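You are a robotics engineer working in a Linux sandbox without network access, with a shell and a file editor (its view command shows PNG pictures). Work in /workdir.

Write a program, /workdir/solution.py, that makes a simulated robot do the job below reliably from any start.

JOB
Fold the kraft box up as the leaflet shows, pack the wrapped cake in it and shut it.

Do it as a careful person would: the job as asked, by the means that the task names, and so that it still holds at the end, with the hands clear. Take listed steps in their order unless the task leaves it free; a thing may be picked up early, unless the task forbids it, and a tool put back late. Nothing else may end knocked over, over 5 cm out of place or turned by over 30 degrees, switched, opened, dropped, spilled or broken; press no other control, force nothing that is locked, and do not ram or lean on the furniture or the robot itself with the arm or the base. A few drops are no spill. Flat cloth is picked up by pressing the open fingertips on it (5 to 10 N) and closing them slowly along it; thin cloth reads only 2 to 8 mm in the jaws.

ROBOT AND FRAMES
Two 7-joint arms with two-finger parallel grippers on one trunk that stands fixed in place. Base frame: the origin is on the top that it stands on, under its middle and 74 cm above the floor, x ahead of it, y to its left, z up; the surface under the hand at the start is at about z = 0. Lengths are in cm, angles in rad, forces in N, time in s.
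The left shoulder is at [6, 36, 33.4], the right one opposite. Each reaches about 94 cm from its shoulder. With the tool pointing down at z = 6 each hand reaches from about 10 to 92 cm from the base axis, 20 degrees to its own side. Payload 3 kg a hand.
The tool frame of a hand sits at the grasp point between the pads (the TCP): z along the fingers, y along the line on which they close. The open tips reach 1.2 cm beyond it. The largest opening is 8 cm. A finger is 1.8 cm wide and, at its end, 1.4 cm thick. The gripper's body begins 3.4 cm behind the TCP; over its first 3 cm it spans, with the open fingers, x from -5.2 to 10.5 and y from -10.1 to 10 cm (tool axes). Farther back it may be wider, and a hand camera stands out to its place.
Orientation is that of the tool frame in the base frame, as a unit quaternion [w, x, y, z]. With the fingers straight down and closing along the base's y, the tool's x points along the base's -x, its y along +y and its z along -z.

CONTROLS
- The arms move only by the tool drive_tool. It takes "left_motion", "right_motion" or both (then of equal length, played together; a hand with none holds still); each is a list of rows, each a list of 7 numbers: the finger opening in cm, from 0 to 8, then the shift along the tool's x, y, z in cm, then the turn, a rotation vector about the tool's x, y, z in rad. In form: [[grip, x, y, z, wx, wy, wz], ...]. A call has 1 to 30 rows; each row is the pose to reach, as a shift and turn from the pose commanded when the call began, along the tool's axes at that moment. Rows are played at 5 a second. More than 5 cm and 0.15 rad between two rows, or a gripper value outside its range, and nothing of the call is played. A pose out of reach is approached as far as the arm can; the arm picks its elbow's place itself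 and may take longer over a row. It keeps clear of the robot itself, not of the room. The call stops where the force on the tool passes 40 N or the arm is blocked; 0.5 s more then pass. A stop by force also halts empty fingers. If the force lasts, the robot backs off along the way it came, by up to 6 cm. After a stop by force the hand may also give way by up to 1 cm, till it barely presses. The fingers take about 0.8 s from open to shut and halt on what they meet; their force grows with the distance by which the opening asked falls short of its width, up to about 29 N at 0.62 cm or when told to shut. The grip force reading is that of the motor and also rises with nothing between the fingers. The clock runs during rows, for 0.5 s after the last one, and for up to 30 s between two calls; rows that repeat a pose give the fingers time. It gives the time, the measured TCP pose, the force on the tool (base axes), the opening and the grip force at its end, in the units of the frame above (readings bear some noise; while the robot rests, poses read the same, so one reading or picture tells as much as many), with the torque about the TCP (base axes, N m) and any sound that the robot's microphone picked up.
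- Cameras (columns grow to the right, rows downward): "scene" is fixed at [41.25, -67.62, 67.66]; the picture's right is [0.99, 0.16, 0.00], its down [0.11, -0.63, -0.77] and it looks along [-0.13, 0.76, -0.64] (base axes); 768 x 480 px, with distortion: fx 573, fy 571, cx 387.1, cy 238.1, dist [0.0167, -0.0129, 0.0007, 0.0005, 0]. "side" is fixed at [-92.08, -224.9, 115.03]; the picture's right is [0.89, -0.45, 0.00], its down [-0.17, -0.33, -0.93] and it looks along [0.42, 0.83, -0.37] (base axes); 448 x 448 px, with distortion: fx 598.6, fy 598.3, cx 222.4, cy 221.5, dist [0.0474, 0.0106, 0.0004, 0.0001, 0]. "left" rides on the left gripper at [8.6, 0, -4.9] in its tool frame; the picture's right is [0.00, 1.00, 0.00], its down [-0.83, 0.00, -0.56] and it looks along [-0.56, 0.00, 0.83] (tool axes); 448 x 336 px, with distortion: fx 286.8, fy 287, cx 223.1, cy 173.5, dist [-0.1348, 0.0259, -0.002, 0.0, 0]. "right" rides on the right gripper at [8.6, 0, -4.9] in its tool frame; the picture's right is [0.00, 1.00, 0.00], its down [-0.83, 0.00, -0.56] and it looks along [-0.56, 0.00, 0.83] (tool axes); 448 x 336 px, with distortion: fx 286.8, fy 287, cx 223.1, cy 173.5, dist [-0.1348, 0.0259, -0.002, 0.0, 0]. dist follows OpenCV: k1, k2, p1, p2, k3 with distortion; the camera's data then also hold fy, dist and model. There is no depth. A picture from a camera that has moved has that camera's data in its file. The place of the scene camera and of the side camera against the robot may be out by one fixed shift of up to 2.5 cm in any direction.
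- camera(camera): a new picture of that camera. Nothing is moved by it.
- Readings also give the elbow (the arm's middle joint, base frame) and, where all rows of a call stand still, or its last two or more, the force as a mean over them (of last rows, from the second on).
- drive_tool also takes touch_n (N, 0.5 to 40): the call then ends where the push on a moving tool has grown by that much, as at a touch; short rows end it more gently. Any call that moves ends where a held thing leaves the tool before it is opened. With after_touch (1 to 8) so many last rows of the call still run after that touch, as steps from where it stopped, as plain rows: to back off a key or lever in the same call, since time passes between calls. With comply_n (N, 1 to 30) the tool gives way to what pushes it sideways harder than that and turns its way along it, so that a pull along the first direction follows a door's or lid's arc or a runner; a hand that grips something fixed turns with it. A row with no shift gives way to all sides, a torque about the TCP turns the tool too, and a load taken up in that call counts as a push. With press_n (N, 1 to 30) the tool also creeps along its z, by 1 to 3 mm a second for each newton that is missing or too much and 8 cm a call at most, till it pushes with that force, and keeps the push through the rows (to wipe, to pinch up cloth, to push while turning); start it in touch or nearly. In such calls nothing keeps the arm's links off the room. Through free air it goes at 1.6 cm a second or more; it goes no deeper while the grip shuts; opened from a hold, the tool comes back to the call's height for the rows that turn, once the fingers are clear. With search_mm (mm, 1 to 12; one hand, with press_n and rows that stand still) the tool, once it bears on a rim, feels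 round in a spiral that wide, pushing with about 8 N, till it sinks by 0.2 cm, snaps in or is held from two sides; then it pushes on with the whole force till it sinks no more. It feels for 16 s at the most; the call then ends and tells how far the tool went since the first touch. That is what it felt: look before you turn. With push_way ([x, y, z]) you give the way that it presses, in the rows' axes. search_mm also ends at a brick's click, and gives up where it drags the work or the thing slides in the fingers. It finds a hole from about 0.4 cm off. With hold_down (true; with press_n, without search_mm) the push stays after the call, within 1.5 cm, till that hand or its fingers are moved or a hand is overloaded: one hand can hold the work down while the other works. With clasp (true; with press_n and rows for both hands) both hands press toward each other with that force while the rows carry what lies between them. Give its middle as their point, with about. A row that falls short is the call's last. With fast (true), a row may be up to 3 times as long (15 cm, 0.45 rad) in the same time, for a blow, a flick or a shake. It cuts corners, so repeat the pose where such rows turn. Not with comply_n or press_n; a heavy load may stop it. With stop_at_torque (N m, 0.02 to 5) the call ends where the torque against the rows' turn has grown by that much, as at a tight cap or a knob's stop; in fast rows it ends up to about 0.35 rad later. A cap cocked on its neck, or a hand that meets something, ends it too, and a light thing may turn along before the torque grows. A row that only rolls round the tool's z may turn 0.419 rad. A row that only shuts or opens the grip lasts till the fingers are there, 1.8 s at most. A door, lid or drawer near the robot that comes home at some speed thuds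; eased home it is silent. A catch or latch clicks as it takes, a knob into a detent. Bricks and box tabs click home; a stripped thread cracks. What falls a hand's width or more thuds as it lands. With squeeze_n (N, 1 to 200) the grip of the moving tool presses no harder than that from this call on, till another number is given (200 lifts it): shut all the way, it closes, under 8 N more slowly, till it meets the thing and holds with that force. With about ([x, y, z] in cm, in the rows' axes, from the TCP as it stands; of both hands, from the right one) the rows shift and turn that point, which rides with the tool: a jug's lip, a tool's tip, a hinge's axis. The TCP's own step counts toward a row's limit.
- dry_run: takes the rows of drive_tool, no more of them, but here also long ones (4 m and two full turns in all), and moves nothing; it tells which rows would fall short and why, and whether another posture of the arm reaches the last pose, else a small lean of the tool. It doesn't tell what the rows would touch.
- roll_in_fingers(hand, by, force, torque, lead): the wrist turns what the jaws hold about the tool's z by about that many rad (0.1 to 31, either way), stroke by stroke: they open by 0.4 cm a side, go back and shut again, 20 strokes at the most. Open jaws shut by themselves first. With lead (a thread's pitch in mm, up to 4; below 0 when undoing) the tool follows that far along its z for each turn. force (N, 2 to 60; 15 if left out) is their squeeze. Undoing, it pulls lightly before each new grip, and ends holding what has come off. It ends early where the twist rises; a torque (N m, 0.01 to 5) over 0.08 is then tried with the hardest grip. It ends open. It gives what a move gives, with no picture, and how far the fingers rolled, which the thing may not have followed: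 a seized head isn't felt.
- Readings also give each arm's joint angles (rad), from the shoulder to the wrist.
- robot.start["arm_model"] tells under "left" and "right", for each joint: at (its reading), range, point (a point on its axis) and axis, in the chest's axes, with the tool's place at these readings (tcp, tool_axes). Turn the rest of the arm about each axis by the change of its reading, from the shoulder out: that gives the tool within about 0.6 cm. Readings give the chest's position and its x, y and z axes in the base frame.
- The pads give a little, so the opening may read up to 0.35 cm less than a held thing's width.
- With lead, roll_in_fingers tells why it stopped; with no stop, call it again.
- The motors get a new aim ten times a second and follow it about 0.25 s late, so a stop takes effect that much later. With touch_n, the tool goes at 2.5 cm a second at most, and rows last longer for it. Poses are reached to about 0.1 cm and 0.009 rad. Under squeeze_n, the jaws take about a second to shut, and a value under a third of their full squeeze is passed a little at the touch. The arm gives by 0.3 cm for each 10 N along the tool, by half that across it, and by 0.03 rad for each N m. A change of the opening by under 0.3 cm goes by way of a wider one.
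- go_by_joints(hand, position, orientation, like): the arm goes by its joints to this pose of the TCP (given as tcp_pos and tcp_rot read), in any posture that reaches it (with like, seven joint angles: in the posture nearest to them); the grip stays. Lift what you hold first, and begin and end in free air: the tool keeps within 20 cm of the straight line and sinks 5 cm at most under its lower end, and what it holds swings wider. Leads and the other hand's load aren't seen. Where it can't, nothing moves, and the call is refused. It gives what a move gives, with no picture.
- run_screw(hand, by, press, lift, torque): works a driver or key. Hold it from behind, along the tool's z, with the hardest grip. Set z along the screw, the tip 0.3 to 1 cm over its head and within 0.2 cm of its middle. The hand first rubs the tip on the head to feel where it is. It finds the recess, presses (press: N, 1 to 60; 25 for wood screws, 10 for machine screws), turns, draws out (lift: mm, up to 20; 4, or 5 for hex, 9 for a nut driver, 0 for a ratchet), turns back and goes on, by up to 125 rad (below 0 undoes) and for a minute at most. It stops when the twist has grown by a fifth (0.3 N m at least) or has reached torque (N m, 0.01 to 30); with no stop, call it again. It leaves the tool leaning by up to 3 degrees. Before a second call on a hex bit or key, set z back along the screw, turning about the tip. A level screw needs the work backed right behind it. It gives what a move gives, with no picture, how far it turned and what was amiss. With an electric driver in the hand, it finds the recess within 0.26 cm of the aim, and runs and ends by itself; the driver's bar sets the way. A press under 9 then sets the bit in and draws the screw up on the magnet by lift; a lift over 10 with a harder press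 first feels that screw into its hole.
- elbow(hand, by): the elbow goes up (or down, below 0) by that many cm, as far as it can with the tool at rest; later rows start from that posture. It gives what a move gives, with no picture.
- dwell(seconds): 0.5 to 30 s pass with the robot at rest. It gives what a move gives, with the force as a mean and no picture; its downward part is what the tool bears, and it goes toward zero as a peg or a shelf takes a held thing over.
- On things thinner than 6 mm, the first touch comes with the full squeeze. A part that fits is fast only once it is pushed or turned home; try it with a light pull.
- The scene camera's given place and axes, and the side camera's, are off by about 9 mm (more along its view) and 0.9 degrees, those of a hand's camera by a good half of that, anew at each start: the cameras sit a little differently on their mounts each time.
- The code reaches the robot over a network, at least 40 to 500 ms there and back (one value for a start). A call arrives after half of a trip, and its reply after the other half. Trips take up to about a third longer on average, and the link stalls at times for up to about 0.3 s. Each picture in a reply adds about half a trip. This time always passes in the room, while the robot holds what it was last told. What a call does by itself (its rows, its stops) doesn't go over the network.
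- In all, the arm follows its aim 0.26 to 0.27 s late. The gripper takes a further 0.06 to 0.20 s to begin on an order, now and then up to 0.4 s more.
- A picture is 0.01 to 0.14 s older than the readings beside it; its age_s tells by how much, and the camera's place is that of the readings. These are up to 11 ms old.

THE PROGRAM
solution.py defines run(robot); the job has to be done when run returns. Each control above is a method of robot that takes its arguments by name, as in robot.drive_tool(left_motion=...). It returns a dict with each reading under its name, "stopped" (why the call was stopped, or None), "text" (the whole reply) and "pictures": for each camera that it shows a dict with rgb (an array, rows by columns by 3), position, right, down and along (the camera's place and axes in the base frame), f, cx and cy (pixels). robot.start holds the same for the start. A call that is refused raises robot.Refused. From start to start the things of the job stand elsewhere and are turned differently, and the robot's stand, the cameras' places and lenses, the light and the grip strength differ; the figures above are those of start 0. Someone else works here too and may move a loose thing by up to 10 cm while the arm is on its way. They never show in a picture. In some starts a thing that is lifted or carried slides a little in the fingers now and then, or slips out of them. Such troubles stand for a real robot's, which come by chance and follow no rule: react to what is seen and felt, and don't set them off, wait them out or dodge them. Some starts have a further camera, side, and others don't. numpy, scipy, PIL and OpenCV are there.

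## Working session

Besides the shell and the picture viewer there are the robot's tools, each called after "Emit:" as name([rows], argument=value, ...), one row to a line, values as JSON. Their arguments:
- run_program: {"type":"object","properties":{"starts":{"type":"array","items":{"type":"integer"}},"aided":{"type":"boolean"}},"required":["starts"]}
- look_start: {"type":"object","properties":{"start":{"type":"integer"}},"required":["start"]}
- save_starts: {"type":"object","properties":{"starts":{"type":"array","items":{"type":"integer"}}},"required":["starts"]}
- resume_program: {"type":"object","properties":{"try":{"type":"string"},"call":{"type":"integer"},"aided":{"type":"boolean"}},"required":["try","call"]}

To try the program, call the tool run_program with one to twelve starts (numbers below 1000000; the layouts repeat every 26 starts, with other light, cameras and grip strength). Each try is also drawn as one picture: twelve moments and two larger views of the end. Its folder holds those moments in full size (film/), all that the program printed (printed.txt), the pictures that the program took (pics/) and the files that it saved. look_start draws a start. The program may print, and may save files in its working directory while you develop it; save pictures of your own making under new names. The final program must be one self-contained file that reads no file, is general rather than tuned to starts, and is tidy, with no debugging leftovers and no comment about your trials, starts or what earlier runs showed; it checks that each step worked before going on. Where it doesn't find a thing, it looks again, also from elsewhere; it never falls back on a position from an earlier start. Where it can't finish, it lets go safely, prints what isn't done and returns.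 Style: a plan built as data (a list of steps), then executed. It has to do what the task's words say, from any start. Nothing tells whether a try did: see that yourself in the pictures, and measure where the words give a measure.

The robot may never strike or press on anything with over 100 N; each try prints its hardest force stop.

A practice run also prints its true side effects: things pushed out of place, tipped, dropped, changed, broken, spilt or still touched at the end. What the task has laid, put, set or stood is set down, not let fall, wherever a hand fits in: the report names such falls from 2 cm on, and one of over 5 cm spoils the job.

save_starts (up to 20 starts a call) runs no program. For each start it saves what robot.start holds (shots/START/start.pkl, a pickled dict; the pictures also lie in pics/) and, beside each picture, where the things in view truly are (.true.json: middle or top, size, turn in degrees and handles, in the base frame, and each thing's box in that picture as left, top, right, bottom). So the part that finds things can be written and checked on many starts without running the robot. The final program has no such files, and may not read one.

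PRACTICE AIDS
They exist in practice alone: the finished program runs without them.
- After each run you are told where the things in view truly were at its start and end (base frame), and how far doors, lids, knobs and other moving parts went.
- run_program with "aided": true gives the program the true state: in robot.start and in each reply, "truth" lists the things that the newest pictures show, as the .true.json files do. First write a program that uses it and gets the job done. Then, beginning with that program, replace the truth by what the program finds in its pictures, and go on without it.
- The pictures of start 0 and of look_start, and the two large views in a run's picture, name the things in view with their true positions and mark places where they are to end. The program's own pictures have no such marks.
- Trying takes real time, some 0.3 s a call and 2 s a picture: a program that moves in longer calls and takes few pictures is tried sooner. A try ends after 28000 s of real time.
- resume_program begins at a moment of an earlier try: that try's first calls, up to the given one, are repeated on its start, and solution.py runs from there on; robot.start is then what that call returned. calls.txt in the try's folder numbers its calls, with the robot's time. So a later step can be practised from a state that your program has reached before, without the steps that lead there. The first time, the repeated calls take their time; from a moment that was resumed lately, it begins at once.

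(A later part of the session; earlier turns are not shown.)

```bash
cd /workdir; cat src/d_plan.py src/e_rig.py
```

```text
# ---------------------------------------------------------------- where and how to work

AMPLE, SCANT = 2.2, -0.5
SHELF_DEPTH, SHELF_HEIGHT = 24, 74


def park_way(hand):
    return vec(32, 48 * SIDE[hand], 36), tool(-UP, -EU), 8


def grasps_in(state):
    """The ways to hold the box: by an upright flap that a hand can get at, else by pressing on it."""
    found = []
    for flap, ways in PINCHES.items():
        if state.get(flap, 0) > 35:
            points = card_points(state)
            found += [(flap, *way) for way in ways if hand_gap(pinch_path(state, (flap, *way))[0], points) > 0]
    return found or PRESSES


def can_slide(state, grasp):
    """The loaded box is too heavy to be led by its lid."""
    return grasp[0] == 'front' or 'cake' not in state


def key_frames(moves, first):
    """The pairs of hand poses that a fold passes through, the most different first; a parked hand is left out."""
    now, frames = dict(first), []
    for _, paths, _ in moves:
        for ways in zip(*paths.values()):
            now.update(zip(paths, ways))
            frames.append(dict(now))
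    marks = np.array([[np.r_[f[r][0], 12 * f[r][1].ravel()] if r in f else np.full(12, 99.0) for r in ('work', 'hold')]
                      for f in frames])
    chosen, far = [], norm(marks - marks[0], axis=-1).max(-1) % 200 + 1e3
    while far.max() > 2.5:
        chosen.append(far.argmax())
        far = np.minimum(far, norm(marks - marks[chosen[-1]], axis=-1).max(-1))
    return [frames[i] for i in chosen]


class Room:
    """What stands about on the table, and how much room that leaves to the card and the arms (cm)."""

    def __init__(self, low=(-44, -66), high=(58, 66), edges=None, things=()):
        """low, high: the walls; edges: the table's along x, once it has been seen; things: name -> (place, size)."""
        self.low, self.high, self.edges, self.things = vec(*low), vec(*high), edges, dict(things)
        self.parked = {h: posture(h, *park_way(h)[:2])[2] for h in SIDE}

    def without_cake(self):
        return Room(self.low, self.high, self.edges, {k: v for k, v in self.things.items() if k != 'cake'})

    def things_gap(self, P):
        """Distance of points to the walls, a shelf along them and the things; an unseen table may bear tall things anywhere."""
        x, y = (np.minimum(P[..., i] - self.low[i], self.high[i] - P[..., i]) for i in (0, 1))
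        d = np.minimum(np.minimum(x, y), np.maximum(x - SHELF_DEPTH, SHELF_HEIGHT - P[..., 2]))
        for name, (place, size) in self.things.items():
            d = np.minimum(d, block_gap(P, place, size, sloped=name == 'leaflet'))
        return d if self.edges else np.minimum(d, P[..., 2] - LEAFLET[2])

    def on_table(self, places, points):
        x = placed(places, points)[..., 0]
        return np.minimum(x.min(-1) - self.edges[0], self.edges[1] - x.max(-1))

    def card_room(self, places, points):
        room = np.empty(len(places))
        for i in range(0, len(places), 2000):
            P = placed(places[i:i + 2000], points)
            room[i:i + 2000] = np.minimum(self.things_gap(P).min(-1), body_gap(P[:, points[:, 2] > 0.5]).min(-1, initial=99) + 0.5)
        return 0.6 + 0.8 * room

    def clearance(self, hand, S):
        """Distance of an arm's spheres to the robot's body and the things."""
        return (np.minimum(body_gap(S, SIDE[hand]), self.things_gap(S)) - RADII)[..., :-2].min(-1)

    def arm_room(self, hand, p, R):
        q, spare, S = posture(hand, p, R)
        return np.minimum(spare, self.clearance(hand, S)), S, q

    def frame_room(self, places, ways):
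        """Room for hands whose waypoints are given in the box frame; a hand without one is parked."""
        room, spheres = np.full(len(places), np.inf), dict(self.parked)
        for hand, (p, R, _) in ways.items():
            mine, spheres[hand], _ = self.arm_room(hand, *posed(places, p, R))
            room = np.minimum(room, mine)
        live = room > -1
        left, right = (S[live] if S.ndim == 3 else S for S in spheres.values())
        room[live] = np.minimum(room[live], arm_gap(left, right, RADII + SWAY))
        return room

    def entry_room(self, places, state, hand, grasp):
        """Room for a hand on its way into a grasp."""
        first = press_way(*grasp) if grasp in PRESSES else pinch_path(state, grasp)[0]
        return np.minimum(*(self.arm_room(hand, *posed(places, *way[:2]))[0] for way in (first, backed(first, 7))))

    def exit_room(self, places, state):
        """Room for the best of the grasps by which the box could be moved on."""
        return np.max([np.minimum(self.frame_room(places, {hand: grasp_way(state, grasp)}),
                                  self.entry_room(places, state, hand, grasp))
                       for hand, grasp in product(SIDE, grasps_in(state)) if can_slide(state, grasp)], 0)

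    def fold_room(self, places, room, job, worker, state, least=SCANT):
        """Room for a fold at each place; room is what the card alone has there."""
        hands = {'work': worker, 'hold': OTHER[worker]}
        room = np.minimum(room, self.on_table(places, job['ground']))
        for frame in key_frames(job['moves'], {'hold': grasp_way(state, job['grasp'])} if job['grasp'] else {}):
            live = np.flatnonzero(room > least)
            if len(live):
                ways = {hands[role]: way for role, way in frame.items()}
                room[live] = np.minimum(room[live], self.frame_room(places[live], ways))
        return room

    def rehearse(self, places, job, worker, state):
        """Room for a fold at each place, in the postures that the arms come into as they follow their tools."""
        hands, room = {'work': worker, 'hold': OTHER[worker]}, np.full(len(places), np.inf)
        at, q, spheres = {}, {}, dict(self.parked)
        first = [move('enter', hold=grasp_way(state, job['grasp']))] if job['grasp'] else []
        for kind, paths, _ in first + job['moves']:
            for ways in zip(*paths.values()):
                for hand, way in zip(map(hands.get, paths), ways):
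                    if kind in ('enter', 'travel'):
                        q[hand] = posture(hand, *posed(places, *way[:2]))[0]
                    else:
                        for p, R, _ in between(at[hand], way, strides(at[hand], way, 4, 0.2)):
                            q[hand] = follow(hand, q[hand], *posed(places, p, R))
                    at[hand], spheres[hand] = way, forward(hand, q[hand])[2]
                    room = np.minimum.reduce([room, spare_reach(q[hand]), self.clearance(hand, spheres[hand])])
                room = np.minimum(room, arm_gap(*spheres.values(), RADII + SWAY))
        return room


def shortfall(room):
    return np.maximum(AMPLE - room, 0) ** 2


class Routes:
    """The cheapest ways to slide the card from its place to any other, with changes of grasp."""

    def __init__(self, room, place, state, held, shunned=()):
        """held: the present grasp; shunned: grasps and folds that have failed."""
        self.room, self.state, self.shunned, self.flat = room, state, shunned, grasps_in(state) == PRESSES
        self.points = card_points(state)
        self.grasps = list(product(SIDE, grasps_in(state)))
        self.least = min(0.3, self.card_room(place[None])[0] - 0.7)
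        steps = np.arange(-4, 41, 2.0) + place[0] % 2, np.arange(-31, 31, 2.0) + (place[1] + 1) % 2
        grid = np.stack(np.meshgrid(*steps, place[2] + rad(np.arange(0, 10 if self.flat else 360, 10)), indexing='ij'), -1)
        self.places = grid.reshape(-1, 3)
        self.start = np.argmin(norm(self.places - place, axis=1))
        self.places[self.start] = place
        n, card = len(self.places), self.card_room(self.places)
        live = np.flatnonzero(card > self.least)
        index = np.arange(n).reshape(grid.shape[:3])
        a = np.r_[index[1:].ravel(), index[:, 1:].ravel(), index.ravel()]
        b = np.r_[index[:-1].ravel(), index[:, :-1].ravel(), np.roll(index, 1, 2).ravel()]
        rows, columns, costs = [], [], []
        for k, grasp in enumerate(self.grasps, 1):
            arm = np.full(n, -np.inf)
            arm[live] = self.grasp_room(self.places[live], grasp)
            good, cost = arm > 0.3, 0.2 + 0.1 * shortfall(np.maximum(np.minimum(arm, card), -5))
            link, takes = good[a] & good[b] & can_slide(state, grasp[1]), np.flatnonzero(good)
            takes = takes[room.entry_room(self.places[takes], state, *grasp) > 0]
            rows += [k * n + a[link], takes]
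            columns += [k * n + b[link], k * n + takes]
            costs += [(cost[a] + cost[b])[link] / 2, 3 + 5 * cost[takes] + 15 * shunned.count(grasp)]
        graph = sparse.csr_matrix((np.concatenate(costs), (np.concatenate(rows), np.concatenate(columns))),
                                  shape=(n * (len(self.grasps) + 1),) * 2)
        first = self.start + (n * (1 + self.grasps.index(held)) if held in self.grasps else 0)
        cost, self.before = dijkstra(graph, False, first, return_predecessors=True)
        self.cost = cost.reshape(-1, n)

    def card_room(self, places):
        ground = np.pad(rect(-3, 3, -3, 9 if self.flat else 3), ((0, 0), (0, 1)))
        return np.minimum(self.room.card_room(places, self.points), self.room.on_table(places, ground))

    def grasp_room(self, places, grasp):
        way = grasp_way(self.state, grasp[1])
        room = self.room.frame_room(places, {grasp[0]: way})
        return np.minimum(room, self.room.on_table(places, way[0][None]) - 4) if self.flat else room

    def layer(self, grasp):
        return 1 + self.grasps.index(grasp) if grasp else 0

    def legs(self, goal, grasp):
        """The way to a place as a list of (grasp, places), with needless corners cut."""
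        n, nodes = len(self.places), [self.layer(grasp) * len(self.places) + goal]
        while self.before[nodes[-1]] >= 0:
            nodes.append(self.before[nodes[-1]])
        return [(self.grasps[k - 1], self.straightened(self.grasps[k - 1], self.places[[i % n for i in run]]))
                for k, run in groupby(nodes[::-1], lambda i: i // n) if k]

    def straightened(self, grasp, places):
        def room(P):
            return np.minimum(self.card_room(P), self.grasp_room(P, grasp))

        places[:, 2] = np.unwrap(places[:, 2])
        had, path, i = np.minimum(room(places), AMPLE), [places[:1]], 0
        while i < len(places) - 1:
            for j in range(len(places) - 1, i, -1):
                line = np.linspace(places[i], places[j], 2 + int(norm((places[j] - places[i]) * [1, 1, 16]) / 1.5))[1:]
                if j == i + 1 or room(line).min() > had[i:j + 1].min() - 0.2:
                    break
            path.append(line)
            i = j
        return np.concatenate(path)


def choose(routes, jobs, reluctance=1, workers=SIDE):
    """The variant of a fold, the working hand and the place that leave most room for least sliding about."""
    def price(live, spare):
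        return np.where(spare > SCANT, effort[live] + 6 * shortfall(spare), np.inf)

    best, room, cards = (np.inf,), routes.room, {}
    reached = np.flatnonzero(np.isfinite(routes.cost).any(0))
    places = routes.places[reached]
    for job, worker in product(jobs, workers):
        key = repr(job['states'])
        if key not in cards:
            cards[key] = room.card_room(places, card_points(*job['states']))
            if 'cake' in job['after'] or routes.flat:
                cards[key] = np.minimum(cards[key], room.exit_room(places, {**routes.state, **job['after']}) - 1)
        grasp = (OTHER[worker], job['grasp']) if job['grasp'] else None
        effort = reluctance * routes.cost[routes.layer(grasp), reached] + 15 * routes.shunned.count((worker, job['choice']))
        live = np.flatnonzero(price(..., cards[key]) < best[0])
        if not len(live):
            continue
        spare = room.fold_room(places[live], cards[key][live], job, worker, routes.state)
        cost = price(live, spare)
        few = np.argsort(cost)[:min(80, (cost < best[0]).sum())]
        if len(few):
            live, spare = live[few], np.minimum(spare[few], room.rehearse(places[live[few]], job, worker, routes.state))
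            cost = price(live, spare)
            if cost.min() < best[0]:
                best = cost.min(), job, worker, grasp, reached[live[cost.argmin()]], spare[cost.argmin()]
    if len(best) == 1:
        raise Failed('there is no place with room for it')
    _, job, worker, grasp, goal, spare = best
    return job, worker, routes.legs(goal, grasp), spare


def detours(hand, ends, count, random):
    """Postures to pass through between two others: drawn back or up from either, and high over the way between."""
    share = np.r_[np.arange(count) % 2, random.random(count)][:, None]
    p, R, _ = forward(hand, ends[0] + share * (ends[1] - ends[0]))
    up = random.random((count, 1))
    p[:count] += random.uniform(2, 15, (count, 1)) * (up * UP - (1 - up) * R[:count, :, 2]) + random.normal(0, 1.5, (count, 3))
    p[count:] += random.normal(0, 10, (count, 3)) + 10 * UP
    R[count::2] = yawed(random.uniform(-np.pi, np.pi, len(R[count::2]))) @ tool(-UP, EU)
    q = np.r_[posture(hand, p, R)[0], ends[np.arange(count) % 2] + random.normal(0, 0.25, (count, 7))]
    return q[spare_reach(q) > 0]


def clear_way(hand, ends, gaps, random, direct=True):
    """Postures from one end to the other, joined by straight runs in joint space that keep clear of everything.

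    gaps(q) gives the arm's distance to each kind of obstacle; close to an end it may be as small as it is there."""
    def free(q):
        far = norm((q[:, None] - ends) * ARM_LEVER, axis=-1, keepdims=True)
        return (gaps(q) > np.minimum(want, (had - 0.2 + slope * far).min(1))).all(-1)

    had = gaps(ends)
    for want, slope, count in ((2.5, 0.15, 20), (2, 0.1, 50), (1.2, 0.05, 80), (0.6, 0.02, 120)):
        stops = detours(hand, ends, count, random)
        nodes, checked = np.r_[ends, stops[free(stops)]], set()
        lengths = norm((nodes[:, None] - nodes) * ARM_LEVER, axis=-1) + 20
        lengths[0, 1] = lengths[1, 0] = lengths[0, 1] * direct
        for _ in range(5 * count):
            before, path = dijkstra(lengths, indices=1, return_predecessors=True)[1], [0]
            while before[path[-1]] >= 0:
                path.append(before[path[-1]])
            if len(path) == 1:
                break
            for i, j in zip(path, path[1:]):
                if (i, j) not in checked and not free(np.linspace(nodes[i], nodes[j], int(lengths[i, j] / 2))).all():
                    lengths[i, j] = lengths[j, i] = 0
                    break
                checked.add((i, j))
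            else:
                return nodes[path]
    raise Blocked('there is no clear way for an arm')


def hops(hand, a, b):
    """Postures that cut a run in joint space into hops that take the tool little off the straight line."""
    p = forward(hand, np.linspace(a, b, 9))[0]
    if norm(p - np.linspace(p[0], p[-1], 9), axis=1).max() < 12 and p[:, 2].min() > p[[0, -1], 2].min() - 3.5:
        return [b]
    return hops(hand, a, (a + b) / 2) + hops(hand, (a + b) / 2, b)


def cake_room(room, card, hand, places, grip):
    """Room for a hand that has a grip on the cake, at each of the cake's places."""
    way = cake_grip(*grip)
    spare = np.minimum(*(room.frame_room(places, {hand: w}) for w in (way, backed(way, 5))))
    body = way[0] + HAND[2:, :3] @ way[1].T
    near = (card.query(placed(places, body))[0] - HAND[2:, 3]).min(-1)
    return np.minimum(spare, np.minimum(near, (body[:, 2] - HAND[2:, 3]).min() + 0.5))


def best_grip(room, card, place, hands, slanted):
    """The grip that picks the cake up with most room; a slanted one will do only to shift it."""
    grips = product((0, 2, -2, 3.5, -3.5), BOTH, range(-36, 37, 9), (0, 20, -20)) if slanted else product([0], BOTH, [0], [0])
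    options = []
    for hand, grip in product(hands, list(grips)):
        spare = cake_room(room, card, hand, place[None], grip)[0]
        options.append((6 * shortfall(spare) + grip[0] ** 2 / 3 + abs(grip[2]) / 20 + abs(grip[3]) / 8, spare, hand, grip))
    return min(options)[1:]


def resting_place(room, card, place, first, grip, second):
    """A free place on the way to the box where one hand can set the cake down from a slanted grip and a hand can take it upright."""
    steps = np.arange(-30, 61, 2.5), np.arange(-80, 81, 2.5), place[2] + rad(np.arange(-180, 180, 20))
    places = np.stack(np.meshgrid(*steps), -1).reshape(-1, 3)
    rim = np.pad(around(rect(-4.2, 4.2, -6.3, 6.3), 4.2), ((0, 0), (0, 1)), constant_values=1)
    places = places[room.on_table(places, rim) > 2]
    P = placed(places, rim)
    free = np.minimum.reduce([room.things_gap(P), body_gap(P), card.query(P)[0] - 1.5]).min(-1)
    places, free = places[free > 1], free[free > 1]
    upright = np.maximum(*(cake_room(room, card, second, places, (0, flip)) for flip in BOTH))
    spare = np.minimum.reduce([free, upright - 1, cake_room(room, card, first, places, grip)])
    if spare.max(initial=-1) < 0:
        raise Failed('there is no free place to take a new grip on the cake')
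    way = norm((places - place) * [1, 1, 8], axis=1) + 0.6 * card.query(places * [1, 1, 0])[0]
    return places[np.argmin(6 * shortfall(spare) + 0.1 * way)]


# ---------------------------------------------------------------- driving the robot

class Rig:
    """The robot's controls, with absolute waypoints in the base frame."""

    def __init__(self, robot):
        self.robot, self.last, self.clicks = robot, robot.start, 0
        self.aim = {hand: self.measured(hand) for hand in SIDE}

    def call(self, control, **arguments):
        try:
            reply = getattr(self.robot, control)(**arguments)
        except self.robot.Refused as refusal:
            DEBUG.log('   refused', control, str(refusal)[:200])
            raise Refused(str(refusal)) from None
        if 'left_tcp_pos' in reply:
            self.last = reply
        self.clicks += str(reply.get('heard', '')).count('click')
        DEBUG.reply(reply)
        return reply

    def reading(self, hand, name):
        return np.array(self.last[f'{hand}_{name}'], float)

    def measured(self, hand):
        R = Rotation.from_quat(np.roll(self.reading(hand, 'tcp_rot'), -1)).as_matrix()
        return self.reading(hand, 'tcp_pos'), R, float(np.clip(self.reading(hand, 'gripper_width'), 0, 8))

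    def spheres(self, hand):
        return forward(hand, self.reading(hand, 'joint angles')[None])[2][0]

    def resync(self, hand):
        """Count further moves from where the hand really is."""
        self.aim[hand] = *self.measured(hand)[:2], self.aim[hand][2]

    def play(self, paths, step=4.0, **options):
        """Move hands through waypoints; tells whether they came to the end."""
        rows, at = {hand: [] for hand in paths}, {hand: self.aim[hand] for hand in paths}
        for ways in zip(*paths.values()):
            count = max(strides(at[hand], way, step) for hand, way in zip(paths, ways))
            for hand, way in zip(paths, ways):
                rows[hand] += between(at[hand], way, count)
                at[hand] = way
        done = 0
        while done < len(rows[hand]):
            motions, part = {}, {hand: rows[hand][done:done + 30] for hand in paths}
            for hand in paths:
                p0, R0, _ = self.aim[hand]
                motions[hand + '_motion'] = [np.r_[np.clip(g, 0, 8), R0.T @ (p - p0), rotvec(R0.T @ R)].tolist()
                                             for p, R, g in part[hand]]
            reply = self.call('drive_tool', **motions, **options)
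            self.aim.update({hand: part[hand][-1] for hand in paths})
            DEBUG.motion(self, motions, options)
            miss = max(norm(self.measured(hand)[0] - self.aim[hand][0]) for hand in paths)
            if not reply['stopped'] and ('out of reach' not in reply['text'] or miss < 0.3):
                done += 30
                continue
            for hand in paths:
                self.resync(hand)
            slipped = re.search(r'row (\d+).*left the tool', reply['stopped'] or '')
            if not slipped:
                return False
            rest = {hand: rows[hand][done + int(slipped[1]) - 1:] for hand in paths}
            return self.play(rest, step, **options)
        return True

    def go(self, paths, **options):
        if not self.play(paths, **options):
            raise Failed('a hand was stopped on its way')

    def settle(self, hand, way):
        """Reach a waypoint in free air as exactly as the readings allow."""
        for _ in range(3):
            self.resync(hand)
            self.go({hand: [way, way]})
            miss = abs(self.measured(hand)[0] - way[0])
            if miss.max() < 0.05 and miss[2] < 0.025:
                break
        self.resync(hand)

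    def jump(self, hand, q):
        """Go to a posture by the joints."""
        p, R, _ = forward(hand, q[None])
        reply = self.call('go_by_joints', hand=hand, position=p[0].tolist(), like=q.tolist(),
                          orientation=np.roll(Rotation.from_matrix(R[0]).as_quat(), 1).tolist())
        self.resync(hand)
        if reply['stopped']:
            raise Failed('an arm was stopped on its way')

    def mend_posture(self, hand):
        """Bring the elbow back to where the plans take it to be, in steps that leave the tool in its place."""
        p, R, _ = self.aim[hand]
        (goal, spare, spheres), q = posture(hand, p, R), self.reading(hand, 'joint angles')
        bow = norm(forward(hand, np.array([q + goal]) / 2)[0] - p)
        if spare > 0 and bow < 5 and norm(spheres - self.spheres(hand), axis=1).max() > 2:
            DEBUG.log('   mend %.1f bow %.1f' % (norm(spheres - self.spheres(hand), axis=1).max(), bow), (goal - q).round(2))
            with suppress(Refused):
                for stop in follow(hand, np.linspace(q, goal, 2 + int(np.sqrt(bow / 0.35)))[1:], p, R):
                    self.jump(hand, stop)
```

```bash
cd /workdir; sed -n 1,330p src/g_run.py
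```

```text
# ---------------------------------------------------------------- doing the job

class Job:
    """The state of the work: the room, the box's place and creases, and what the hands hold."""

    def __init__(self, robot):
        self.rig, self.cameras = Rig(robot), {hand: Camera() for hand in SIDE}
        self.room, self.state = Room(), {}
        self.place = self.anchor = None  # where the box was seen, and where the hand that holds it takes it to be
        self.cake = None  # where the cake was seen
        self.held = self.carrying = None  # (hand, grasp) on the box, and (hand, grip) on the cake
        self.attempt, self.mishaps, self.shunned = None, (), []  # what is being tried, how it may end, what has failed
        self.random = np.random.default_rng(0)

    def world(self, way, place=None):
        return *posed(self.place if place is None else place, *way[:2]), way[2]

    def bound(self, state):
        """The creases that the hand on the box sets."""
        return while_held(state, self.held[1][0]) if self.held and self.held[1] not in PRESSES else {}

    def angles(self, changes=()):
        state = {**self.state, **dict(changes)}
        return {**state, **self.bound(state)}

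    def card(self, *changes):
        """Points on the card as it is, and as it may be."""
        points = card_points(self.state, *map(self.angles, [{}, *changes]))
        return cKDTree(-99 * UP[None] if self.place is None else placed(self.place, points))

    def arms(self):
        return {hand: self.rig.spheres(hand) for hand in SIDE}

    def free_hands(self):
        return [hand for hand in SIDE if hand != (self.held or self.carrying or [None])[0]]

    def check_grip(self, hand, what, least=0.08):
        if self.rig.measured(hand)[2] < least:
            raise Failed(f'{what} is not between the fingers')

    # ---- free moves

    def gaps(self, hand, card, q):
        """An arm's distance to the robot, the things, the card, the table and the other arm, for rows of joint angles."""
        (p, R, S), radii = forward(hand, q), RADII.copy()
        if self.carrying and self.carrying[0] == hand:
            ends, radii[:2] = [(4.5 * s, 0, CAKE_GRIP - 2.5) for s in BOTH], 3.2
        else:
            ends, radii[:2] = [(0, s * (self.rig.aim[hand][2] / 2 + 0.7), -0.6) for s in BOTH], 1.9
        S[:, :2] = p[:, None] + np.array(ends) @ np.swapaxes(R, 1, 2)
        kinds = body_gap(S, SIDE[hand]), self.room.things_gap(S), card.query(S)[0] - 0.5, S[..., 2]
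        return np.stack([*((d - radii)[:, :-2].min(-1) for d in kinds), arm_gap(S, self.rig.spheres(OTHER[hand])) - 1], -1)

    def travel(self, hand, way):
        """Bring a free hand to a waypoint in the base frame, clear of everything."""
        gaps = partial(self.gaps, hand, self.card())
        for direct in (True, False, False):
            ends = np.array([self.rig.reading(hand, 'joint angles'), posture(hand, *way[:2])[0]])
            stops = clear_way(hand, ends, gaps, self.random, direct)
            DEBUG.log('   travel', hand, len(stops) - 2, gaps(ends).round(1).tolist())
            with suppress(Refused):
                for q in [q for a, b in zip(stops, stops[1:]) for q in hops(hand, a, b)]:
                    self.rig.jump(hand, q)
                if abs(self.rig.aim[hand][2] - way[2]) > 0.01:
                    self.rig.go({hand: [way]})
                return
        raise Blocked('the robot refuses the way for an arm')

    def park(self, *hands):
        for hand in sorted(hands, key=lambda hand: -self.rig.aim[hand][0][2]):
            way = park_way(hand)
            if norm(self.rig.measured(hand)[0] - way[0]) > 1:
                self.travel(hand, (*way[:2], self.rig.aim[hand][2]))

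    # ---- looking

    def snap(self, hand):
        picture = self.rig.call('camera', camera=hand)['pictures'][hand]
        DEBUG.view(self, hand, picture)
        fingers = [finger_spheres(*self.rig.measured(h)) for h in SIDE]
        return View(self.cameras[hand], picture, np.concatenate([blockers(self.arms(), hand), *fingers]))

    def look(self, hands, points, distances=(28, 36), earlier=()):
        """Take a picture from where a hand sees most of the points, from a new side and without a long way."""
        arms, card, options = self.arms(), self.card(), []
        p, R = map(np.array, zip(*viewpoints(points.mean(0), distances)))
        for hand in hands:
            room, S, q = self.room.arm_room(hand, p, R)
            beside = arm_gap(S, arms[OTHER[hand]], RADII + SWAY) - 4 * bool(self.held)
            room = np.minimum.reduce([room, beside, (card.query(S)[0] - RADII).min(-1) - 1])
            way = norm(q - self.rig.reading(hand, 'joint angles'), axis=1)
            for i in np.flatnonzero(room > 2):
                seen = in_sight(p[i], R[i], points, blockers({**arms, hand: S[i]}, hand)).mean()
                novel = min([norm(rotvec(view.axes.T @ R[i] @ LENS)) for view in earlier], default=0)
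                far = norm(p[i] - points.mean(0))
                options.append((seen - 0.03 * way[i] - 0.004 * far + 0.25 * min(novel, 1.6) - 0.5 * (p[i, 0] < 6), hand, i))
        for _, hand, i in sorted(options, reverse=True)[:12:4]:
            with suppress(Blocked):
                self.travel(hand, (p[i], R[i], 8))
                return self.snap(hand)
        raise Blocked('there is no free place to look from')

    def leave_start(self):
        """Lift the hands over anything that may stand on the table, and draw them in."""
        S = np.concatenate(list(self.arms().values()))[:, :2]
        self.room = Room(np.minimum(self.room.low, S.min(0) - 6), np.maximum(self.room.high, S.max(0) + 6))
        self.rig.go({hand: [(vec(*p[:2], max(p[2], 32)), R, 8)] for hand, (p, R, _) in self.rig.aim.items()})
        for hand in sorted(SIDE, key=lambda hand: norm(self.rig.aim[hand][0] - park_way(hand)[0])):
            self.park(hand)
        self.room = Room()

    def survey(self):
        """Look over the whole table, and find the blank, the things and the walls."""
        self.leave_start()
        patch = np.array([(x, y, 0) for x in range(-20, 21, 8) for y in range(-20, 21, 8)])
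        strip = np.array([(x, y, 0) for x in range(0, 25, 2) for y in range(-64, 65, 2)])
        seen = {}
        for _ in range(3):
            DEBUG.tag = 'survey'
            for hand, s in SIDE.items():
                for centre in ((50, 14 * s, 6), (14, 62 * s, 0), (18, 14 * s, 0), (-22, 14 * s, 6)):
                    seen[centre] = self.look([hand], patch + centre, (34, 42, 52, 65), [seen[centre]] if centre in seen else [])
                self.park(hand)
                own = [view.at(view.warmth, strip) for view in seen.values() if view.camera is self.cameras[hand]]
                self.cameras[hand].table = np.nanpercentile(own, 35)
            views = list(seen.values())
            place, sure = search(views, card_pattern({}), vec(12, 0, 0), (24, 36, np.pi), (3, 3, rad(12)))
            blank = placed(place, card_pattern({})[0])
            if sure > 0.45 and (room := map_room(views, blank)):
                self.room, self.place = room, place
                self.calibrate()
                self.room = map_room(views, blank) or room
                self.cake = self.room.things['cake'][0]
                DEBUG.room(self)
                return
        raise Failed('the blank, the tray and the leaflet were not all found')

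    def calibrate(self):
        """Look at the blank from three sides with each hand, to learn how the cameras sit."""
        DEBUG.tag = 'calib'
        for _ in range(3):
            views = []
            for hand in SIDE:
                for n, distances in enumerate(((34, 42), (28, 36), (22, 28))):
                    views.append(self.look([hand], placed(self.place, card_points({})), distances, views[len(views) - n:]))
                self.park(hand)
            place = search(views[3:], card_pattern({}), self.place, (14, 14, 0.7), (2, 2, rad(8)))[0]
            self.place, agreement = calibrate(views, list(self.cameras.values()), place)
            DEBUG.judge(self, 'calib', dict(agreement=agreement))
            if agreement > 0.8:
                return
        raise Failed('the blank was not seen clearly')

    def find_box(self, outcomes=({},), hands=None):
        """Look at the box until its model fits, and give that of the outcomes which it shows; the first is expected."""
        DEBUG.tag = 'find'
        rivals = [self.angles(outcome) for outcome in outcomes]
        points, views = placed(self.place, card_points(*rivals)), []
        for distances in ((28, 36, 48), (28, 36, 48), (42, 52), (45, 55, 65)):
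            views = [*views[-1:], self.look(hands or self.free_hands(), points, distances, views)]
            fits = [fit_box(views, self.place, angles) for angles in rivals]
            if max(found['agreement'] for found in fits) < 0.8:
                fits += [fit_box(views, search(views, card_pattern(angles), self.place, (14, 14, 0.7), (2, 2, rad(8)))[0], angles)
                         for angles in rivals]
            for found in fits[::len(rivals)]:
                found['score'] += 0.04
            best = max(fits, key=lambda found: found['score'])
            DEBUG.fits(self, fits, best)
            if best['agreement'] > 0.65 and best['spread'] < 0.6:
                misses = [sum(abs(angle - angles.get(name, 0)) for name, angle in best['angles'].items()) for angles in rivals]
                self.state.update(outcome := outcomes[np.argmin(misses)])
                self.adopt(best)
                return outcome
        raise Failed('the box was not seen clearly')

    def adopt(self, found):
        """Take over the place of a fit, and the angles of the free flaps that are yet to be grasped."""
        self.place = found['place']
        for name, angle in self.state.items():
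            loose = name in ('front', 'back', 'lid', 'tuck') and name not in self.bound(self.state)
            if loose or name[0] in ('front ear', 'back ear') and angle < 65:
                self.state[name] = round(found['angles'][name])
        DEBUG.judge(self, DEBUG.tag, found)

    def approach(self, hand, way):
        """Bring a hand to a waypoint in the box frame, and make sure that the box is still where it was seen."""
        self.travel(hand, self.world(way))
        DEBUG.tag = 'glance'
        before, found = self.place, fit_box([self.snap(hand)], self.place, self.angles(), (0.5, 0.5, 0.02))
        DEBUG.fits(self, [found], found)
        if found['agreement'] > 0.7:
            return self.adopt(found)
        self.find_box(hands=[hand])
        if apart(self.place, before) > 2:
            raise Failed('the box has been moved')
        self.travel(hand, self.world(way))

    def in_box(self, place):
        return block_gap(place * [1, 1, 0], self.place, 2 * vec(HALF_U, HALF_V, 1)) < 0

    def floor(self, place):
        """The height of what the cake would stand on at a place."""
        return CARD if self.in_box(place) else TRAY_FLOOR * (block_gap(place * [1, 1, 0], *self.room.things['tray']) < 0)

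    def note_cake(self, place):
        self.cake, self.room = place, self.room.without_cake()
        if not self.in_box(place):
            self.room.things['cake'] = place, CAKE + self.floor(place) * UP

    def spot_cake(self, view, near):
        """Note where a picture shows the tray, and the cake near a place; tells whether it shows the cake."""
        tray = find_tray([view], self.room.things['tray'][0], (15, 15), 0.6)
        if tray is not None:
            self.room.things['tray'] = tray, TRAY
        guesses = near, self.room.things['tray'][0], search([view], CAKE_PATTERN, near, (24, 24, np.pi / 2), (1.5, 1.5, rad(15)))[0]
        agreement, place = max((fit_cake([view], guess, self.floor(guess)) for guess in guesses), key=lambda found: found[0])
        DEBUG.cake(place, agreement)
        if agreement > 0.55 and 'cake' not in self.state:
            self.note_cake(place)
        return agreement > 0.55

    def find_cake(self):
        """Look for the cake where it was last, in the box, on the way between and on its tray."""
        DEBUG.tag = 'cake'
        places = self.cake, self.place + np.pi / 2 * UP, (self.cake + self.place) / 2, self.room.things['tray'][0]
        for distances, place in product(((26, 34, 45), (36, 45), (55, 65)), places):
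            with suppress(Blocked):
                if self.spot_cake(self.look(self.free_hands(), placed(place, ring(8, 11, 3)), distances), place):
                    return
        raise Failed('the cake was not found')

    def tray_moved(self, places):
        """Look at the tray if a shift of it could get in the way of work at the places."""
        DEBUG.tag = 'tray'
        before = self.room.things['tray'][0]
        if block_gap(placed(places, card_points(self.state)), before, TRAY).min() < 18:
            with suppress(Blocked):
                self.spot_cake(self.look(self.free_hands(), placed(before, ring(12, 15, 0)), (36, 50, 65)), before)
        return norm((self.room.things['tray'][0] - before)[:2]) > 2

    # ---- holding and sliding the box

    def press(self, hand, way, force, stay=True):
        self.rig.go({hand: [shifted(way, 0.7 * UP)]})
        self.rig.resync(hand)
        self.rig.play({hand: [shifted(way, -0.4 * UP)]}, step=0.2, touch_n=4)
        self.bear(hand, force, stay, 1)

    def bear(self, hand, force, stay=True, rows=8):
        down = (self.rig.aim[hand][1].T @ -UP).tolist()
        self.rig.play({hand: [self.rig.aim[hand]] * rows}, press_n=force, push_way=down, hold_down=stay)
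        self.rig.resync(hand)

    def take(self, hand, grasp):
        """Press on the flat blank, or pinch a flap: softly at first, then set it upright and squeeze."""
        self.attempt = hand, grasp
        wide = 0 if grasp in PRESSES else 3 if grasp[0] == 'front' and 'cake' in self.state else 5
        first = press_way(*grasp) if grasp in PRESSES else pinch_path(self.state, grasp)[0]
        self.approach(hand, backed(first, 7, wide))
        self.held, self.anchor = (hand, grasp), self.place
        if grasp in PRESSES:
            return self.press(hand, self.world(first), 7, stay=False)
        first, *path = map(self.world, pinch_path(self.state, grasp))
        self.rig.go({hand: [shifted(first, 0, wide)]})
        self.rig.go({hand: [first]}, squeeze_n=4)
        DEBUG.state(self, 'take1', hand)
        self.check_grip(hand, 'the flap')
        self.rig.go({hand: path}, step=1)
        self.rig.settle(hand, path[-1])
        self.rig.go({hand: path[-1:]}, squeeze_n=200)
        DEBUG.state(self, 'take3', hand)
        self.check_grip(hand, 'the flap')

    def release(self):
        """Lean a pinched flap back to where it rests, and draw the hand off."""
        if self.held:
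            (hand, grasp), self.held = self.held, None
            if grasp not in PRESSES:
                path = [self.world(way, self.anchor) for way in pinch_path(self.state, grasp)[:0:-1]]
                self.rig.go({hand: path + [shifted(path[-1], 0, 2 if 'cake' in self.state else 4)] * 3}, squeeze_n=200)
            self.rig.go({hand: [backed(self.rig.aim[hand], 7)]})

    def slide(self, hand, grasp, places):
        """Take the box if it is not held like that yet, and lead it through the places."""
        if self.held and self.held != (hand, grasp):
            self.release()
            self.find_box()
            if apart(self.place, places[0]) > 4:
                return False
        if not self.held or len(places) > 1:
            self.park(OTHER[hand])
        if not self.held:
            self.take(hand, grasp)
        way = grasp_way(self.state, grasp)
        if grasp in PRESSES and len(places) > 1:
            way = shifted(way, (self.rig.aim[hand][0][2] - way[0][2]) * UP)
            path = [self.world(way, self.anchor + 1.15 * (place - places[0])) for place in places[1:]]
            self.place = places[-1]
            self.rig.go({hand: path}, step=0.8, press_n=7, push_way=(path[0][1].T @ -UP).tolist())
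            self.rig.resync(hand)
            self.release()
            return False
        for k in range(1, len(places), 8):
            self.rig.go({hand: [self.world(way, place) for place in places[k:k + 8]]})
            self.check_grip(hand, 'the flap')
            self.place = self.anchor = places[k:k + 8][-1]
            self.rig.mend_posture(hand)
        DEBUG.state(self, 'slid')
        return True

    def arrange(self, build, choices, workers=SIDE):
        """Slide the box to where a variant of a fold can be done, and take the hold that it needs."""
        for n in range(9):
            routes = Routes(self.room, self.place, self.state, self.held, self.shunned)
            job, worker, legs, spare = choose(routes, variants(build, self.state, *choices), 1 + n * n / 2, workers)
            DEBUG.log('==', worker, job['choice'], 'spare %.1f' % spare, [(g, (p[-1] * [1, 1, 57.3]).round()) for g, p in legs])
            if n == 0 and self.tray_moved(np.concatenate([self.place[None], *(places for _, places in legs)])):
                continue
            hold = (OTHER[worker], job['grasp']) if job['grasp'] else None
            legs = [(grasp, places) for grasp, places in legs if len(places) > 1]
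            if legs or self.held != hold:
                arrived = all(self.slide(*grasp, places) for grasp, places in legs)
                if arrived and hold:
                    self.slide(*hold, self.place[None])
                else:
                    self.release()
                self.find_box()
            job = next(iter(variants(build, self.state, *zip(job['choice']))), None)
```

```bash
cd /workdir; sed -n 330,600p src/g_run.py; cat src/x_dev.py
```

```text
            job = next(iter(variants(build, self.state, *zip(job['choice']))), None)
            here = self.place[None]
            if job and self.held == hold:
                room = self.room.fold_room(here, self.room.card_room(here, card_points(*job['states'])), job, worker, self.state)
                room = np.minimum(room, self.room.rehearse(here, job, worker, self.state))
                DEBUG.log('   room here %.1f' % room[0])
                if room[0] > max(SCANT, min(spare, 1.6) - 0.6 - 0.2 * n):
                    if hold:
                        self.rig.mend_posture(hold[0])
                    else:
                        self.park(*SIDE)
                    return job, worker
        raise Failed('the box could not be brought to a place with room')

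    # ---- the cake

    def cake_way(self, grip, place, opening):
        return shifted(self.world(cake_grip(*grip), place), self.floor(place) * UP, opening)

    def pick_cake(self, hand, grip):
        wide, lift = (6.8, 9) if self.in_box(self.cake) else (8, 3)
        self.park(OTHER[hand])
        self.travel(hand, backed(self.cake_way(grip, self.cake, wide), 7))
        DEBUG.tag = 'cake glance'
        agreement, place = fit_cake([self.snap(hand)], self.cake, self.floor(self.cake))
        DEBUG.cake(place, agreement)
        if agreement < 0.4 or apart(place, self.cake) > 2:
            raise Failed('the cake is not where it was seen')
        way = self.cake_way(grip, place, 0)
        self.rig.go({hand: [shifted(backed(way, 4), 0, wide), shifted(way, 0, wide)]}, step=2)
        self.rig.go({hand: [way]}, squeeze_n=14)
        DEBUG.state(self, 'cake', hand)
        self.check_grip(hand, 'the cake', 4)
        self.cake, self.carrying, self.room = place, (hand, grip), self.room.without_cake()
        self.rig.go({hand: [shifted(way, lift * UP)]}, step=1)
        self.check_grip(hand, 'the cake', 4)

    def set_down(self, hand, way):
        """Lower the cake till it stands, at about the height of a waypoint, and open the fingers."""
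        self.check_grip(hand, 'the cake', 4)
        above = self.rig.aim[hand]
        self.rig.play({hand: [shifted(way, 2 * UP, 0)]}, step=0.5, touch_n=5)
        if self.rig.measured(hand)[0][2] > way[0][2] + 2.5:
            self.rig.go({hand: [above]})
            raise Failed('something is in the way of the cake')
        self.rig.play({hand: [shifted(way, -0.8 * UP, 0)]}, step=0.25, touch_n=4)
        self.rig.resync(hand)
        self.rig.go({hand: [shifted(self.rig.aim[hand], 0.05 * UP, way[2])]}, squeeze_n=200)
        self.carrying = None

    def put_cake(self, place):
        hand, grip = self.carrying
        wide, lift = (6.8, 9.5) if self.in_box(place) else (8, 3.5)
        self.travel(hand, shifted(self.cake_way(grip, place, 0), lift * UP))
        self.set_down(hand, self.cake_way(grip, place, wide))
        self.note_cake(place)
        self.rig.go({hand: [backed(self.rig.aim[hand], 7)]})

    def pack(self, build, choices):
        """Bring the box and the cake into the reach of one hand, put the cake in, and see that it leaves room for the flaps."""
        def best(hands, slanted=False):
            return best_grip(self.room.without_cake(), self.card(), self.cake, hands, slanted)

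        def lies_well():
            u, v, _ = ((placed(self.cake, ring(*CAKE[:2] / 2, 0)) - self.place * [1, 1, 0]) @ yawed(self.place[2])).T
            return abs(u).max() < 7.2 and abs(v).max() < 5

        if not self.held:
            self.find_cake()
        if not lies_well():
            job, hand = self.arrange(build, choices, [hand for hand in SIDE if best([hand])[0] > 1] or SIDE)
            self.find_cake()
            if best([hand])[0] < 1 and not self.in_box(self.cake):
                _, first, grip = best(SIDE, True)
                place = resting_place(self.room.without_cake(), self.card(), self.cake, first, grip, hand)
                DEBUG.log('shift cake', first, grip, place * [1, 1, 57.3])
                self.pick_cake(first, grip)
                self.put_cake(place)
            self.pick_cake(hand, best([hand])[2])
            self.execute(job, hand)
            self.find_box()
            self.note_cake(self.place + np.pi / 2 * UP)
            self.find_cake()
        if lies_well():
            self.state['cake'] = 1

    # ---- folds

    def crease(self, build, choices):
        """Make one fold, and see that it has taken."""
        job, worker = self.arrange(build, choices)
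        if self.held and self.state.get('back', 0) > 30 and all(self.state.get(('outer', s), 0) < 80 for s in BOTH):
            along = yawed(self.anchor[2]) @ EV
            self.anchor = self.anchor + along * ((self.place - self.anchor) @ along)
        self.execute(job, worker)
        self.confirm(job)

    def confirm(self, job):
        if self.held:
            self.check_grip(self.held[0], 'the flap')
        outcomes = [job['after'], {}, *(mishap for mishap in job['mishaps'] if mishap != job['after'])]
        if self.find_box(outcomes) != job['after']:
            raise Failed('the fold has not taken')
        self.mishaps = ()

    def execute(self, job, worker, first=0):
        self.attempt, self.mishaps = (worker, job['choice']), job['mishaps']
        hands = {'work': worker, 'hold': OTHER[worker]}
        for k, (kind, paths, options) in list(enumerate(job['moves']))[first:]:
            DEBUG.mark(self, (job['choice'], worker, k))
            if kind == 'enter':
                (role, (way,)), = paths.items()
                self.approach(hands[role], way)
            else:
                places = {'work': self.place, 'hold': self.anchor if self.held else self.place}
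                self.act(kind, {hands[role]: [self.world(way, places[role]) for way in path]
                                for role, path in paths.items()}, **options)
            DEBUG.state(self, kind, hands[next(iter(paths), 'work')])

    def act(self, kind, paths, seconds=0, force=0, step=4.0):
        hand, path = next(iter(paths.items()), (None, None))
        if kind == 'travel':
            self.travel(hand, path[0])
        elif kind == 'go':
            self.rig.go(paths, step=step)
        elif kind == 'carry':
            self.rig.go(paths)
            self.check_grip(hand, 'the ear')
        elif kind == 'settle':
            for way in path:
                self.rig.settle(hand, way)
        elif kind == 'catch':
            self.catch(hand, path[0], force)
        elif kind == 'press':
            self.press(hand, path[0], force)
        elif kind == 'bear':
            self.bear(hand, force, False)
        elif kind == 'lift':
            self.rig.go({hand: [shifted(self.rig.aim[hand], 2.5 * UP)] * 2})
            self.rig.resync(hand)
        elif kind == 'pinch':
            self.rig.go({hand: [shifted(path[0], 0, self.rig.aim[hand][2])]}, step=1)
            self.rig.go(paths, squeeze_n=force)
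            self.check_grip(hand, 'the ear')
        elif kind == 'touch':
            self.rig.play(paths, step=0.25, touch_n=force)
        elif kind == 'set down':
            self.set_down(hand, path[0])
        elif kind == 'click':
            self.click(hand, path[0])
        elif kind == 'wait':
            self.rig.call('dwell', seconds=seconds)

    def catch(self, hand, way, force):
        """Feel along the table for the card's edge and push on it; the waypoint is where that should end."""
        ahead, push = unit((way[0] - self.rig.aim[hand][0]) * [1, 1, 0]), 0
        while push < force - 1.5:
            if push < 2.5:
                self.rig.resync(hand)
                goal = shifted(way, ((self.rig.aim[hand][0] - way[0]) @ ahead + 0.3) * ahead)
            else:
                goal = shifted(goal, (force - push) / 20 * ahead)
            if (goal[0] - way[0]) @ ahead > 0.8 or self.rig.reading(hand, 'contact_force')[2] > 6:
                raise Failed("the card's edge was not felt")
            self.rig.go({hand: [goal] * 4})
            push = -self.rig.reading(hand, 'contact_force') @ ahead
            DEBUG.log('     catch %.2f z %.2f push %.1f fz %.1f' % ((self.rig.measured(hand)[0] - way[0]) @ ahead, self.rig.measured(hand)[0][2], push, self.rig.reading(hand, 'contact_force')[2]))
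        self.place = self.place + goal[0] - way[0]

    def click(self, hand, way):
        """Squeeze a side wall together, ease the grip, and push the wall down with the palm till both tabs click."""
        for force in (18, 24, 30):
            self.rig.go({hand: [shifted(way, 0.2 * UP, 0.1)] * 4}, squeeze_n=200)
            DEBUG.state(self, 'squeezed', hand)
            self.rig.go({hand: [shifted(way, 0.2 * UP)] * 6})
            self.rig.play({hand: [shifted(way, -1.3 * UP)]}, step=0.15, touch_n=force)
            DEBUG.state(self, 'pushed', hand)
            self.rig.resync(hand)
            self.rig.go({hand: [shifted(self.rig.aim[hand], 0.2 * UP)]})
            if self.rig.clicks >= 2:
                self.rig.clicks = 0
                return
        raise Failed('the tabs did not click')

    def withdraw(self, hand):
        """Loosen the fingers and draw a hand off the card: backward, and upward where that is not enough."""
        card = self.card(*self.mishaps)
        for lift in (0, 6, 0, 6):
            self.rig.resync(hand)
            way = shifted(self.rig.measured(hand), 0.5 * UP)
            if way[0][2] > 7.5 and card.query(way[0])[0] > 4.5:
                return
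            loose = shifted(way, 0, np.clip(way[2] + 1.2, 2.5, 8))
            self.rig.play({hand: [way, loose, loose, loose, backed(shifted(loose, lift * UP), 6 - lift)]}, squeeze_n=200)

    def let_go(self):
        """Put down or let go of whatever is held, and draw the hands back."""
        if self.carrying:
            self.rig.call('dwell', seconds=1)
            p, _, opening = self.rig.measured(self.carrying[0])
            if opening > 4:
                self.put_cake(self.cake)
            else:
                self.note_cake(vec(*p[:2], 0))
            self.carrying = None
        for hand in self.free_hands():
            self.withdraw(hand)
        self.release()

    def perform(self, build, *choices):
        """Do a step of the plan as often as it is needed; where it fails, let go, look, and try it another way."""
        trouble, self.shunned = None, []
        for _ in range(11):
            try:
                if trouble:
                    self.let_go()
                    self.find_box([{}, *self.mishaps])
                trouble, self.attempt, self.mishaps = None, None, ()
                if not variants(build, self.state, *choices):
                    return
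                DEBUG.mark(self)
                DEBUG.log('CK', DEBUG.n, build.__name__, self.state)
                (self.pack if build is lower_cake else self.crease)(build, choices)
            except Failed as failure:
                DEBUG.failed(self, failure)
                trouble = failure
                self.shunned.append(self.attempt)
        raise trouble or Failed('it does not stay so')


TUCK_HOLDS = PINCHES['tuck']
PLAN = [
    ('lift the tuck flap and the front wall', lift_flap, ('tuck', 'front'), (0, 0.5, -0.5, 1, -1), BOTH, STAYS),
    ('raise the front and back walls', raise_walls, TUCK_HOLDS, (-3.5, 3.5), BOTH),
    ('turn the four ears in', turn_ear, TUCK_HOLDS, ('front', 'back'), BOTH, BOTH),
    ('roll the side walls over the ears', roll_side, TUCK_HOLDS, BOTH, BOTH),
    ('pack the cake', lower_cake, BOTH),
    ("fold the lid's wings", fold_wing, TUCK_HOLDS, BOTH, BOTH),
    ('shut the lid', shut_lid, BOTH)]


def run(robot):
    job, steps = Job(robot), list(PLAN)
    try:
        job.survey()
        while steps:
            job.perform(*steps[0][1:])
            del steps[0]
    except Failed as trouble:
        print(f'Stopped, as {trouble}. Not done: {"; ".join(step[0] for step in steps)}.')
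    for last in (job.let_go, partial(job.park, 'left'), partial(job.park, 'right')):
        try:
            last()
        except Failed as trouble:
            print(f'A hand is not drawn back, as {trouble}.')


import builtins, pickle
SHORT={'front wall':'F','back wall':'B','left front ear':'lfe','right front ear':'rfe','left back ear':'lbe','right back ear':'rbe','left outer wall':'lo','left wall top':'lt','left inner wall':'li','right outer wall':'ro','right wall top':'rt','right inner wall':'ri','lid':'L','left lid wing':'lw','right lid wing':'rw','tuck flap':'T'}
class Stop(Exception): pass
class Debug:
    def __init__(s): s.cheat=False; s.fails=0; s.patience=5; s.f=None; s.T={}; s.fresh={}; s.n=0; s.pics=True; s.M=[]; s.CK={}; s.step=0; s.Q=[]; s.V=[]; s.tag=''
    def log(s,*a):
        if s.f is None: s.f=open('log.txt','w')
        builtins.print(*a,file=s.f,flush=True)
    def reply(s,r,count=1):
        s.n+=count
        if 'left_tcp_pos' in r: s.Q=s.Q[-1:]+[{h:list(r[h+'_joint angles']) for h in SIDE}]
        tr=r.get('truth') or []
        s.fresh={x['name']:x for x in (tr['things'] if isinstance(tr,dict) else tr)}; s.T.update(s.fresh)
        for l in r.get('text','').split('\n'):
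            if l and 'as much as was asked' not in l and not l.startswith(('left_','right_','chest','time_s','right joints','left joints','truth','picture','stops so','hardest press','taken')): s.log('   !!',l[:200])
    def motion(s,rig,m,o):
        if rig.last['stopped'] and 'touch' not in rig.last['stopped'] or 'out of reach' in rig.last['text']: s.log('   ??',s.gaps(s.Q[-1]))
        s.M.append((s.n,s.Q,m,o)); pickle.dump(s.M,open('motions.pkl','wb'))
    def mark(s,job,mid=None):
        d={k:v for k,v in job.__dict__.items() if k not in('rig','room','cameras')}
        s.CK[s.n]=pickle.dumps((d,{h:c.__dict__ for h,c in job.cameras.items()},job.rig.clicks,job.rig.aim,job.room.__dict__,s.step,mid)); pickle.dump(s.CK,open('ck.pkl','wb'))
    def gaps(s,q):
        A={h:forward(h,np.array(q[h])[None])[2][0] for h in SIDE}
        d=norm(A['left'][:,None]-A['right'],axis=-1)-RADII[:,None]-RADII; i,j=np.unravel_index(d.argmin(),d.shape); out='arms %.1f %d/%d'%(d.min(),i,j)
        for h in SIDE:
            g=(body_gap(A[h],SIDE[h])-RADII)[:-2]; out+=' | %s body %.1f #%d at %s q %s'%(h[0],g.min(),g.argmin(),A[h][g.argmin()].round(),np.round(q[h],2))
        return out
    def truth_angles(s): return {NAME[SHORT[n[10:]]]:x['now'] for n,x in s.fresh.items() if n[10:] in SHORT}
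    def err(s,p):
        if 'kraft box' not in s.fresh: return None
        t=true_place(s.T); return np.r_[(yawed(t[2]).T@(p-t))[:2],np.degrees(wrap(p[2]-t[2]))].round(2)
    def fits(s,job,fits,best):
        s.log('    fits',s.tag,*['%s%.2f/%.2f'%('*'*(f is best),f['score'],f['agreement']) for f in fits],'sd %.2f'%best['spread'],'err',s.err(best['place']),
              ' '.join('%s%+.0f'%(KEY[n],best['angles'][n]-a) for n,a in s.truth_angles().items() if abs(best['angles'][n]-a)>6))
    def judge(s,job,tag,found):
        if tag=='calib': s.log('    calib %.2f'%found['agreement'],s.err(job.place))
        if s.cheat and 'kraft box' in s.fresh:
            job.place=true_place(s.T)
            for n,a in s.truth_angles().items():
                if n in job.state and (n in('front','back','lid','tuck') and not job.held or n[0] in('front ear','back ear') and job.state[n]<65): job.state[n]=round(a)
    def room(s,job):
        r=job.room; s.log('room',r.low.round(),r.high.round(),np.round(r.edges),{k:(p*[1,1,57.3]).round(1).tolist() for k,(p,_) in r.things.items()})
    def cake(s,p,q):
        t=s.fresh.get('wrapped cake'); s.log('    cake %.2f'%q,t and np.r_[p[:2]-t['centre'][:2],(np.degrees(p[2])-t['yaw']+90)%180-90].round(2))
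    def failed(s,job,t):
        s.log('FAILED',t); s.fails+=1
        if s.fails>s.patience: raise Stop()
    def view(s,job,hand,picture,tag=None):
        s.V.append(dict(n=s.n,step=s.step,tag=tag or s.tag,hand=hand,pic={k:(cv2.imencode('.png',v)[1] if k=='rgb' else v) for k,v in picture.items()},last={k:v for k,v in job.rig.last.items() if k.startswith(('left_','right_'))},fresh=dict(s.fresh),T=dict(s.T),place=job.place,state=dict(job.state),held=job.held,angles=job.angles(),cams={h:dict(c.__dict__) for h,c in job.cameras.items()}))
        with open('views.pkl','ab') as f: pickle.dump(s.V.pop(),f)
    def angles(s): return ' '.join('%s=%.0f'%(SHORT[n[10:]],x['now']) for n,x in sorted(s.fresh.items()) if n[10:] in SHORT and abs(x['now'])>0.7)
    def state(s,job,tag,h=None):
        h=h or (job.held[0] if job.held else 'left'); Z=yawed(job.place[2]).T; g=job.rig; e=s.err(job.place)
        b=s.fresh.get('kraft box')
        s.log('%3d %-6s'%(s.n,tag),h[0],(Z@(g.measured(h)[0]-job.place*[1,1,0])).round(1),'F',(Z@g.reading(h,'contact_force')).round(0),'g=%.2f'%g.measured(h)[2],'|',s.angles(),('box %s t%s'%(e.round(1),b.get('tilt')) if b else ''),'t=%.0f'%g.last['time_s'],'q3',*['%.2f'%g.reading(k,'joint angles')[2] for k in SIDE],'gap %.1f'%arm_gap(*[posture(k,*g.measured(k)[:2])[2] for k in SIDE]),'real %.1f'%arm_gap(*[g.spheres(k) for k in SIDE]),'dev',*['%.1f'%norm(g.spheres(k)-posture(k,*g.measured(k)[:2])[2],axis=1).max() for k in SIDE])
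    def look(s,job,h=None):
        if s.pics:
            for c in ([h] if h else ['scene']): job.rig.call('camera',camera=c)
            if not h: s.log('  ALL',' '.join('%s=%.0f'%(SHORT[n[10:]],x['now']) for n,x in sorted(s.T.items()) if n[10:] in SHORT and abs(x['now'])>0.7))
DEBUG=Debug()
def true_place(T):
    t=T['kraft box']; c=vec(*t['centre'][:2],0); yaw=rad(t['yaw']); best=0
    for n,at in (('lid',None),('tuck flap',None),('back wall',(0,HALF_V)),('front wall',(0,-HALF_V))):
        x=T.get('kraft box '+n)
        if x and at is None and abs(x['pivot'][2]-0.1)<0.06 and n in [k[10:] for k in DEBUG.fresh]:
            d=vec(*x['pivot'])-c
            if norm(d)>best: best=norm(d); y2=np.arctan2(d[1],d[0])-np.pi/2
    if best and abs(wrap(y2-yaw))<0.02: yaw=y2
    return c+yaw*UP
NAME={'F':'front','B':'back','L':'lid','T':'tuck',**{a+b:(n,s) for a,s in (('l',-1),('r',1)) for b,n in (('fe','front ear'),('be','back ear'),('w','wing'),('o','outer'),('t','top'),('i','inner'))}}
KEY={v:k for k,v in NAME.items()}
```

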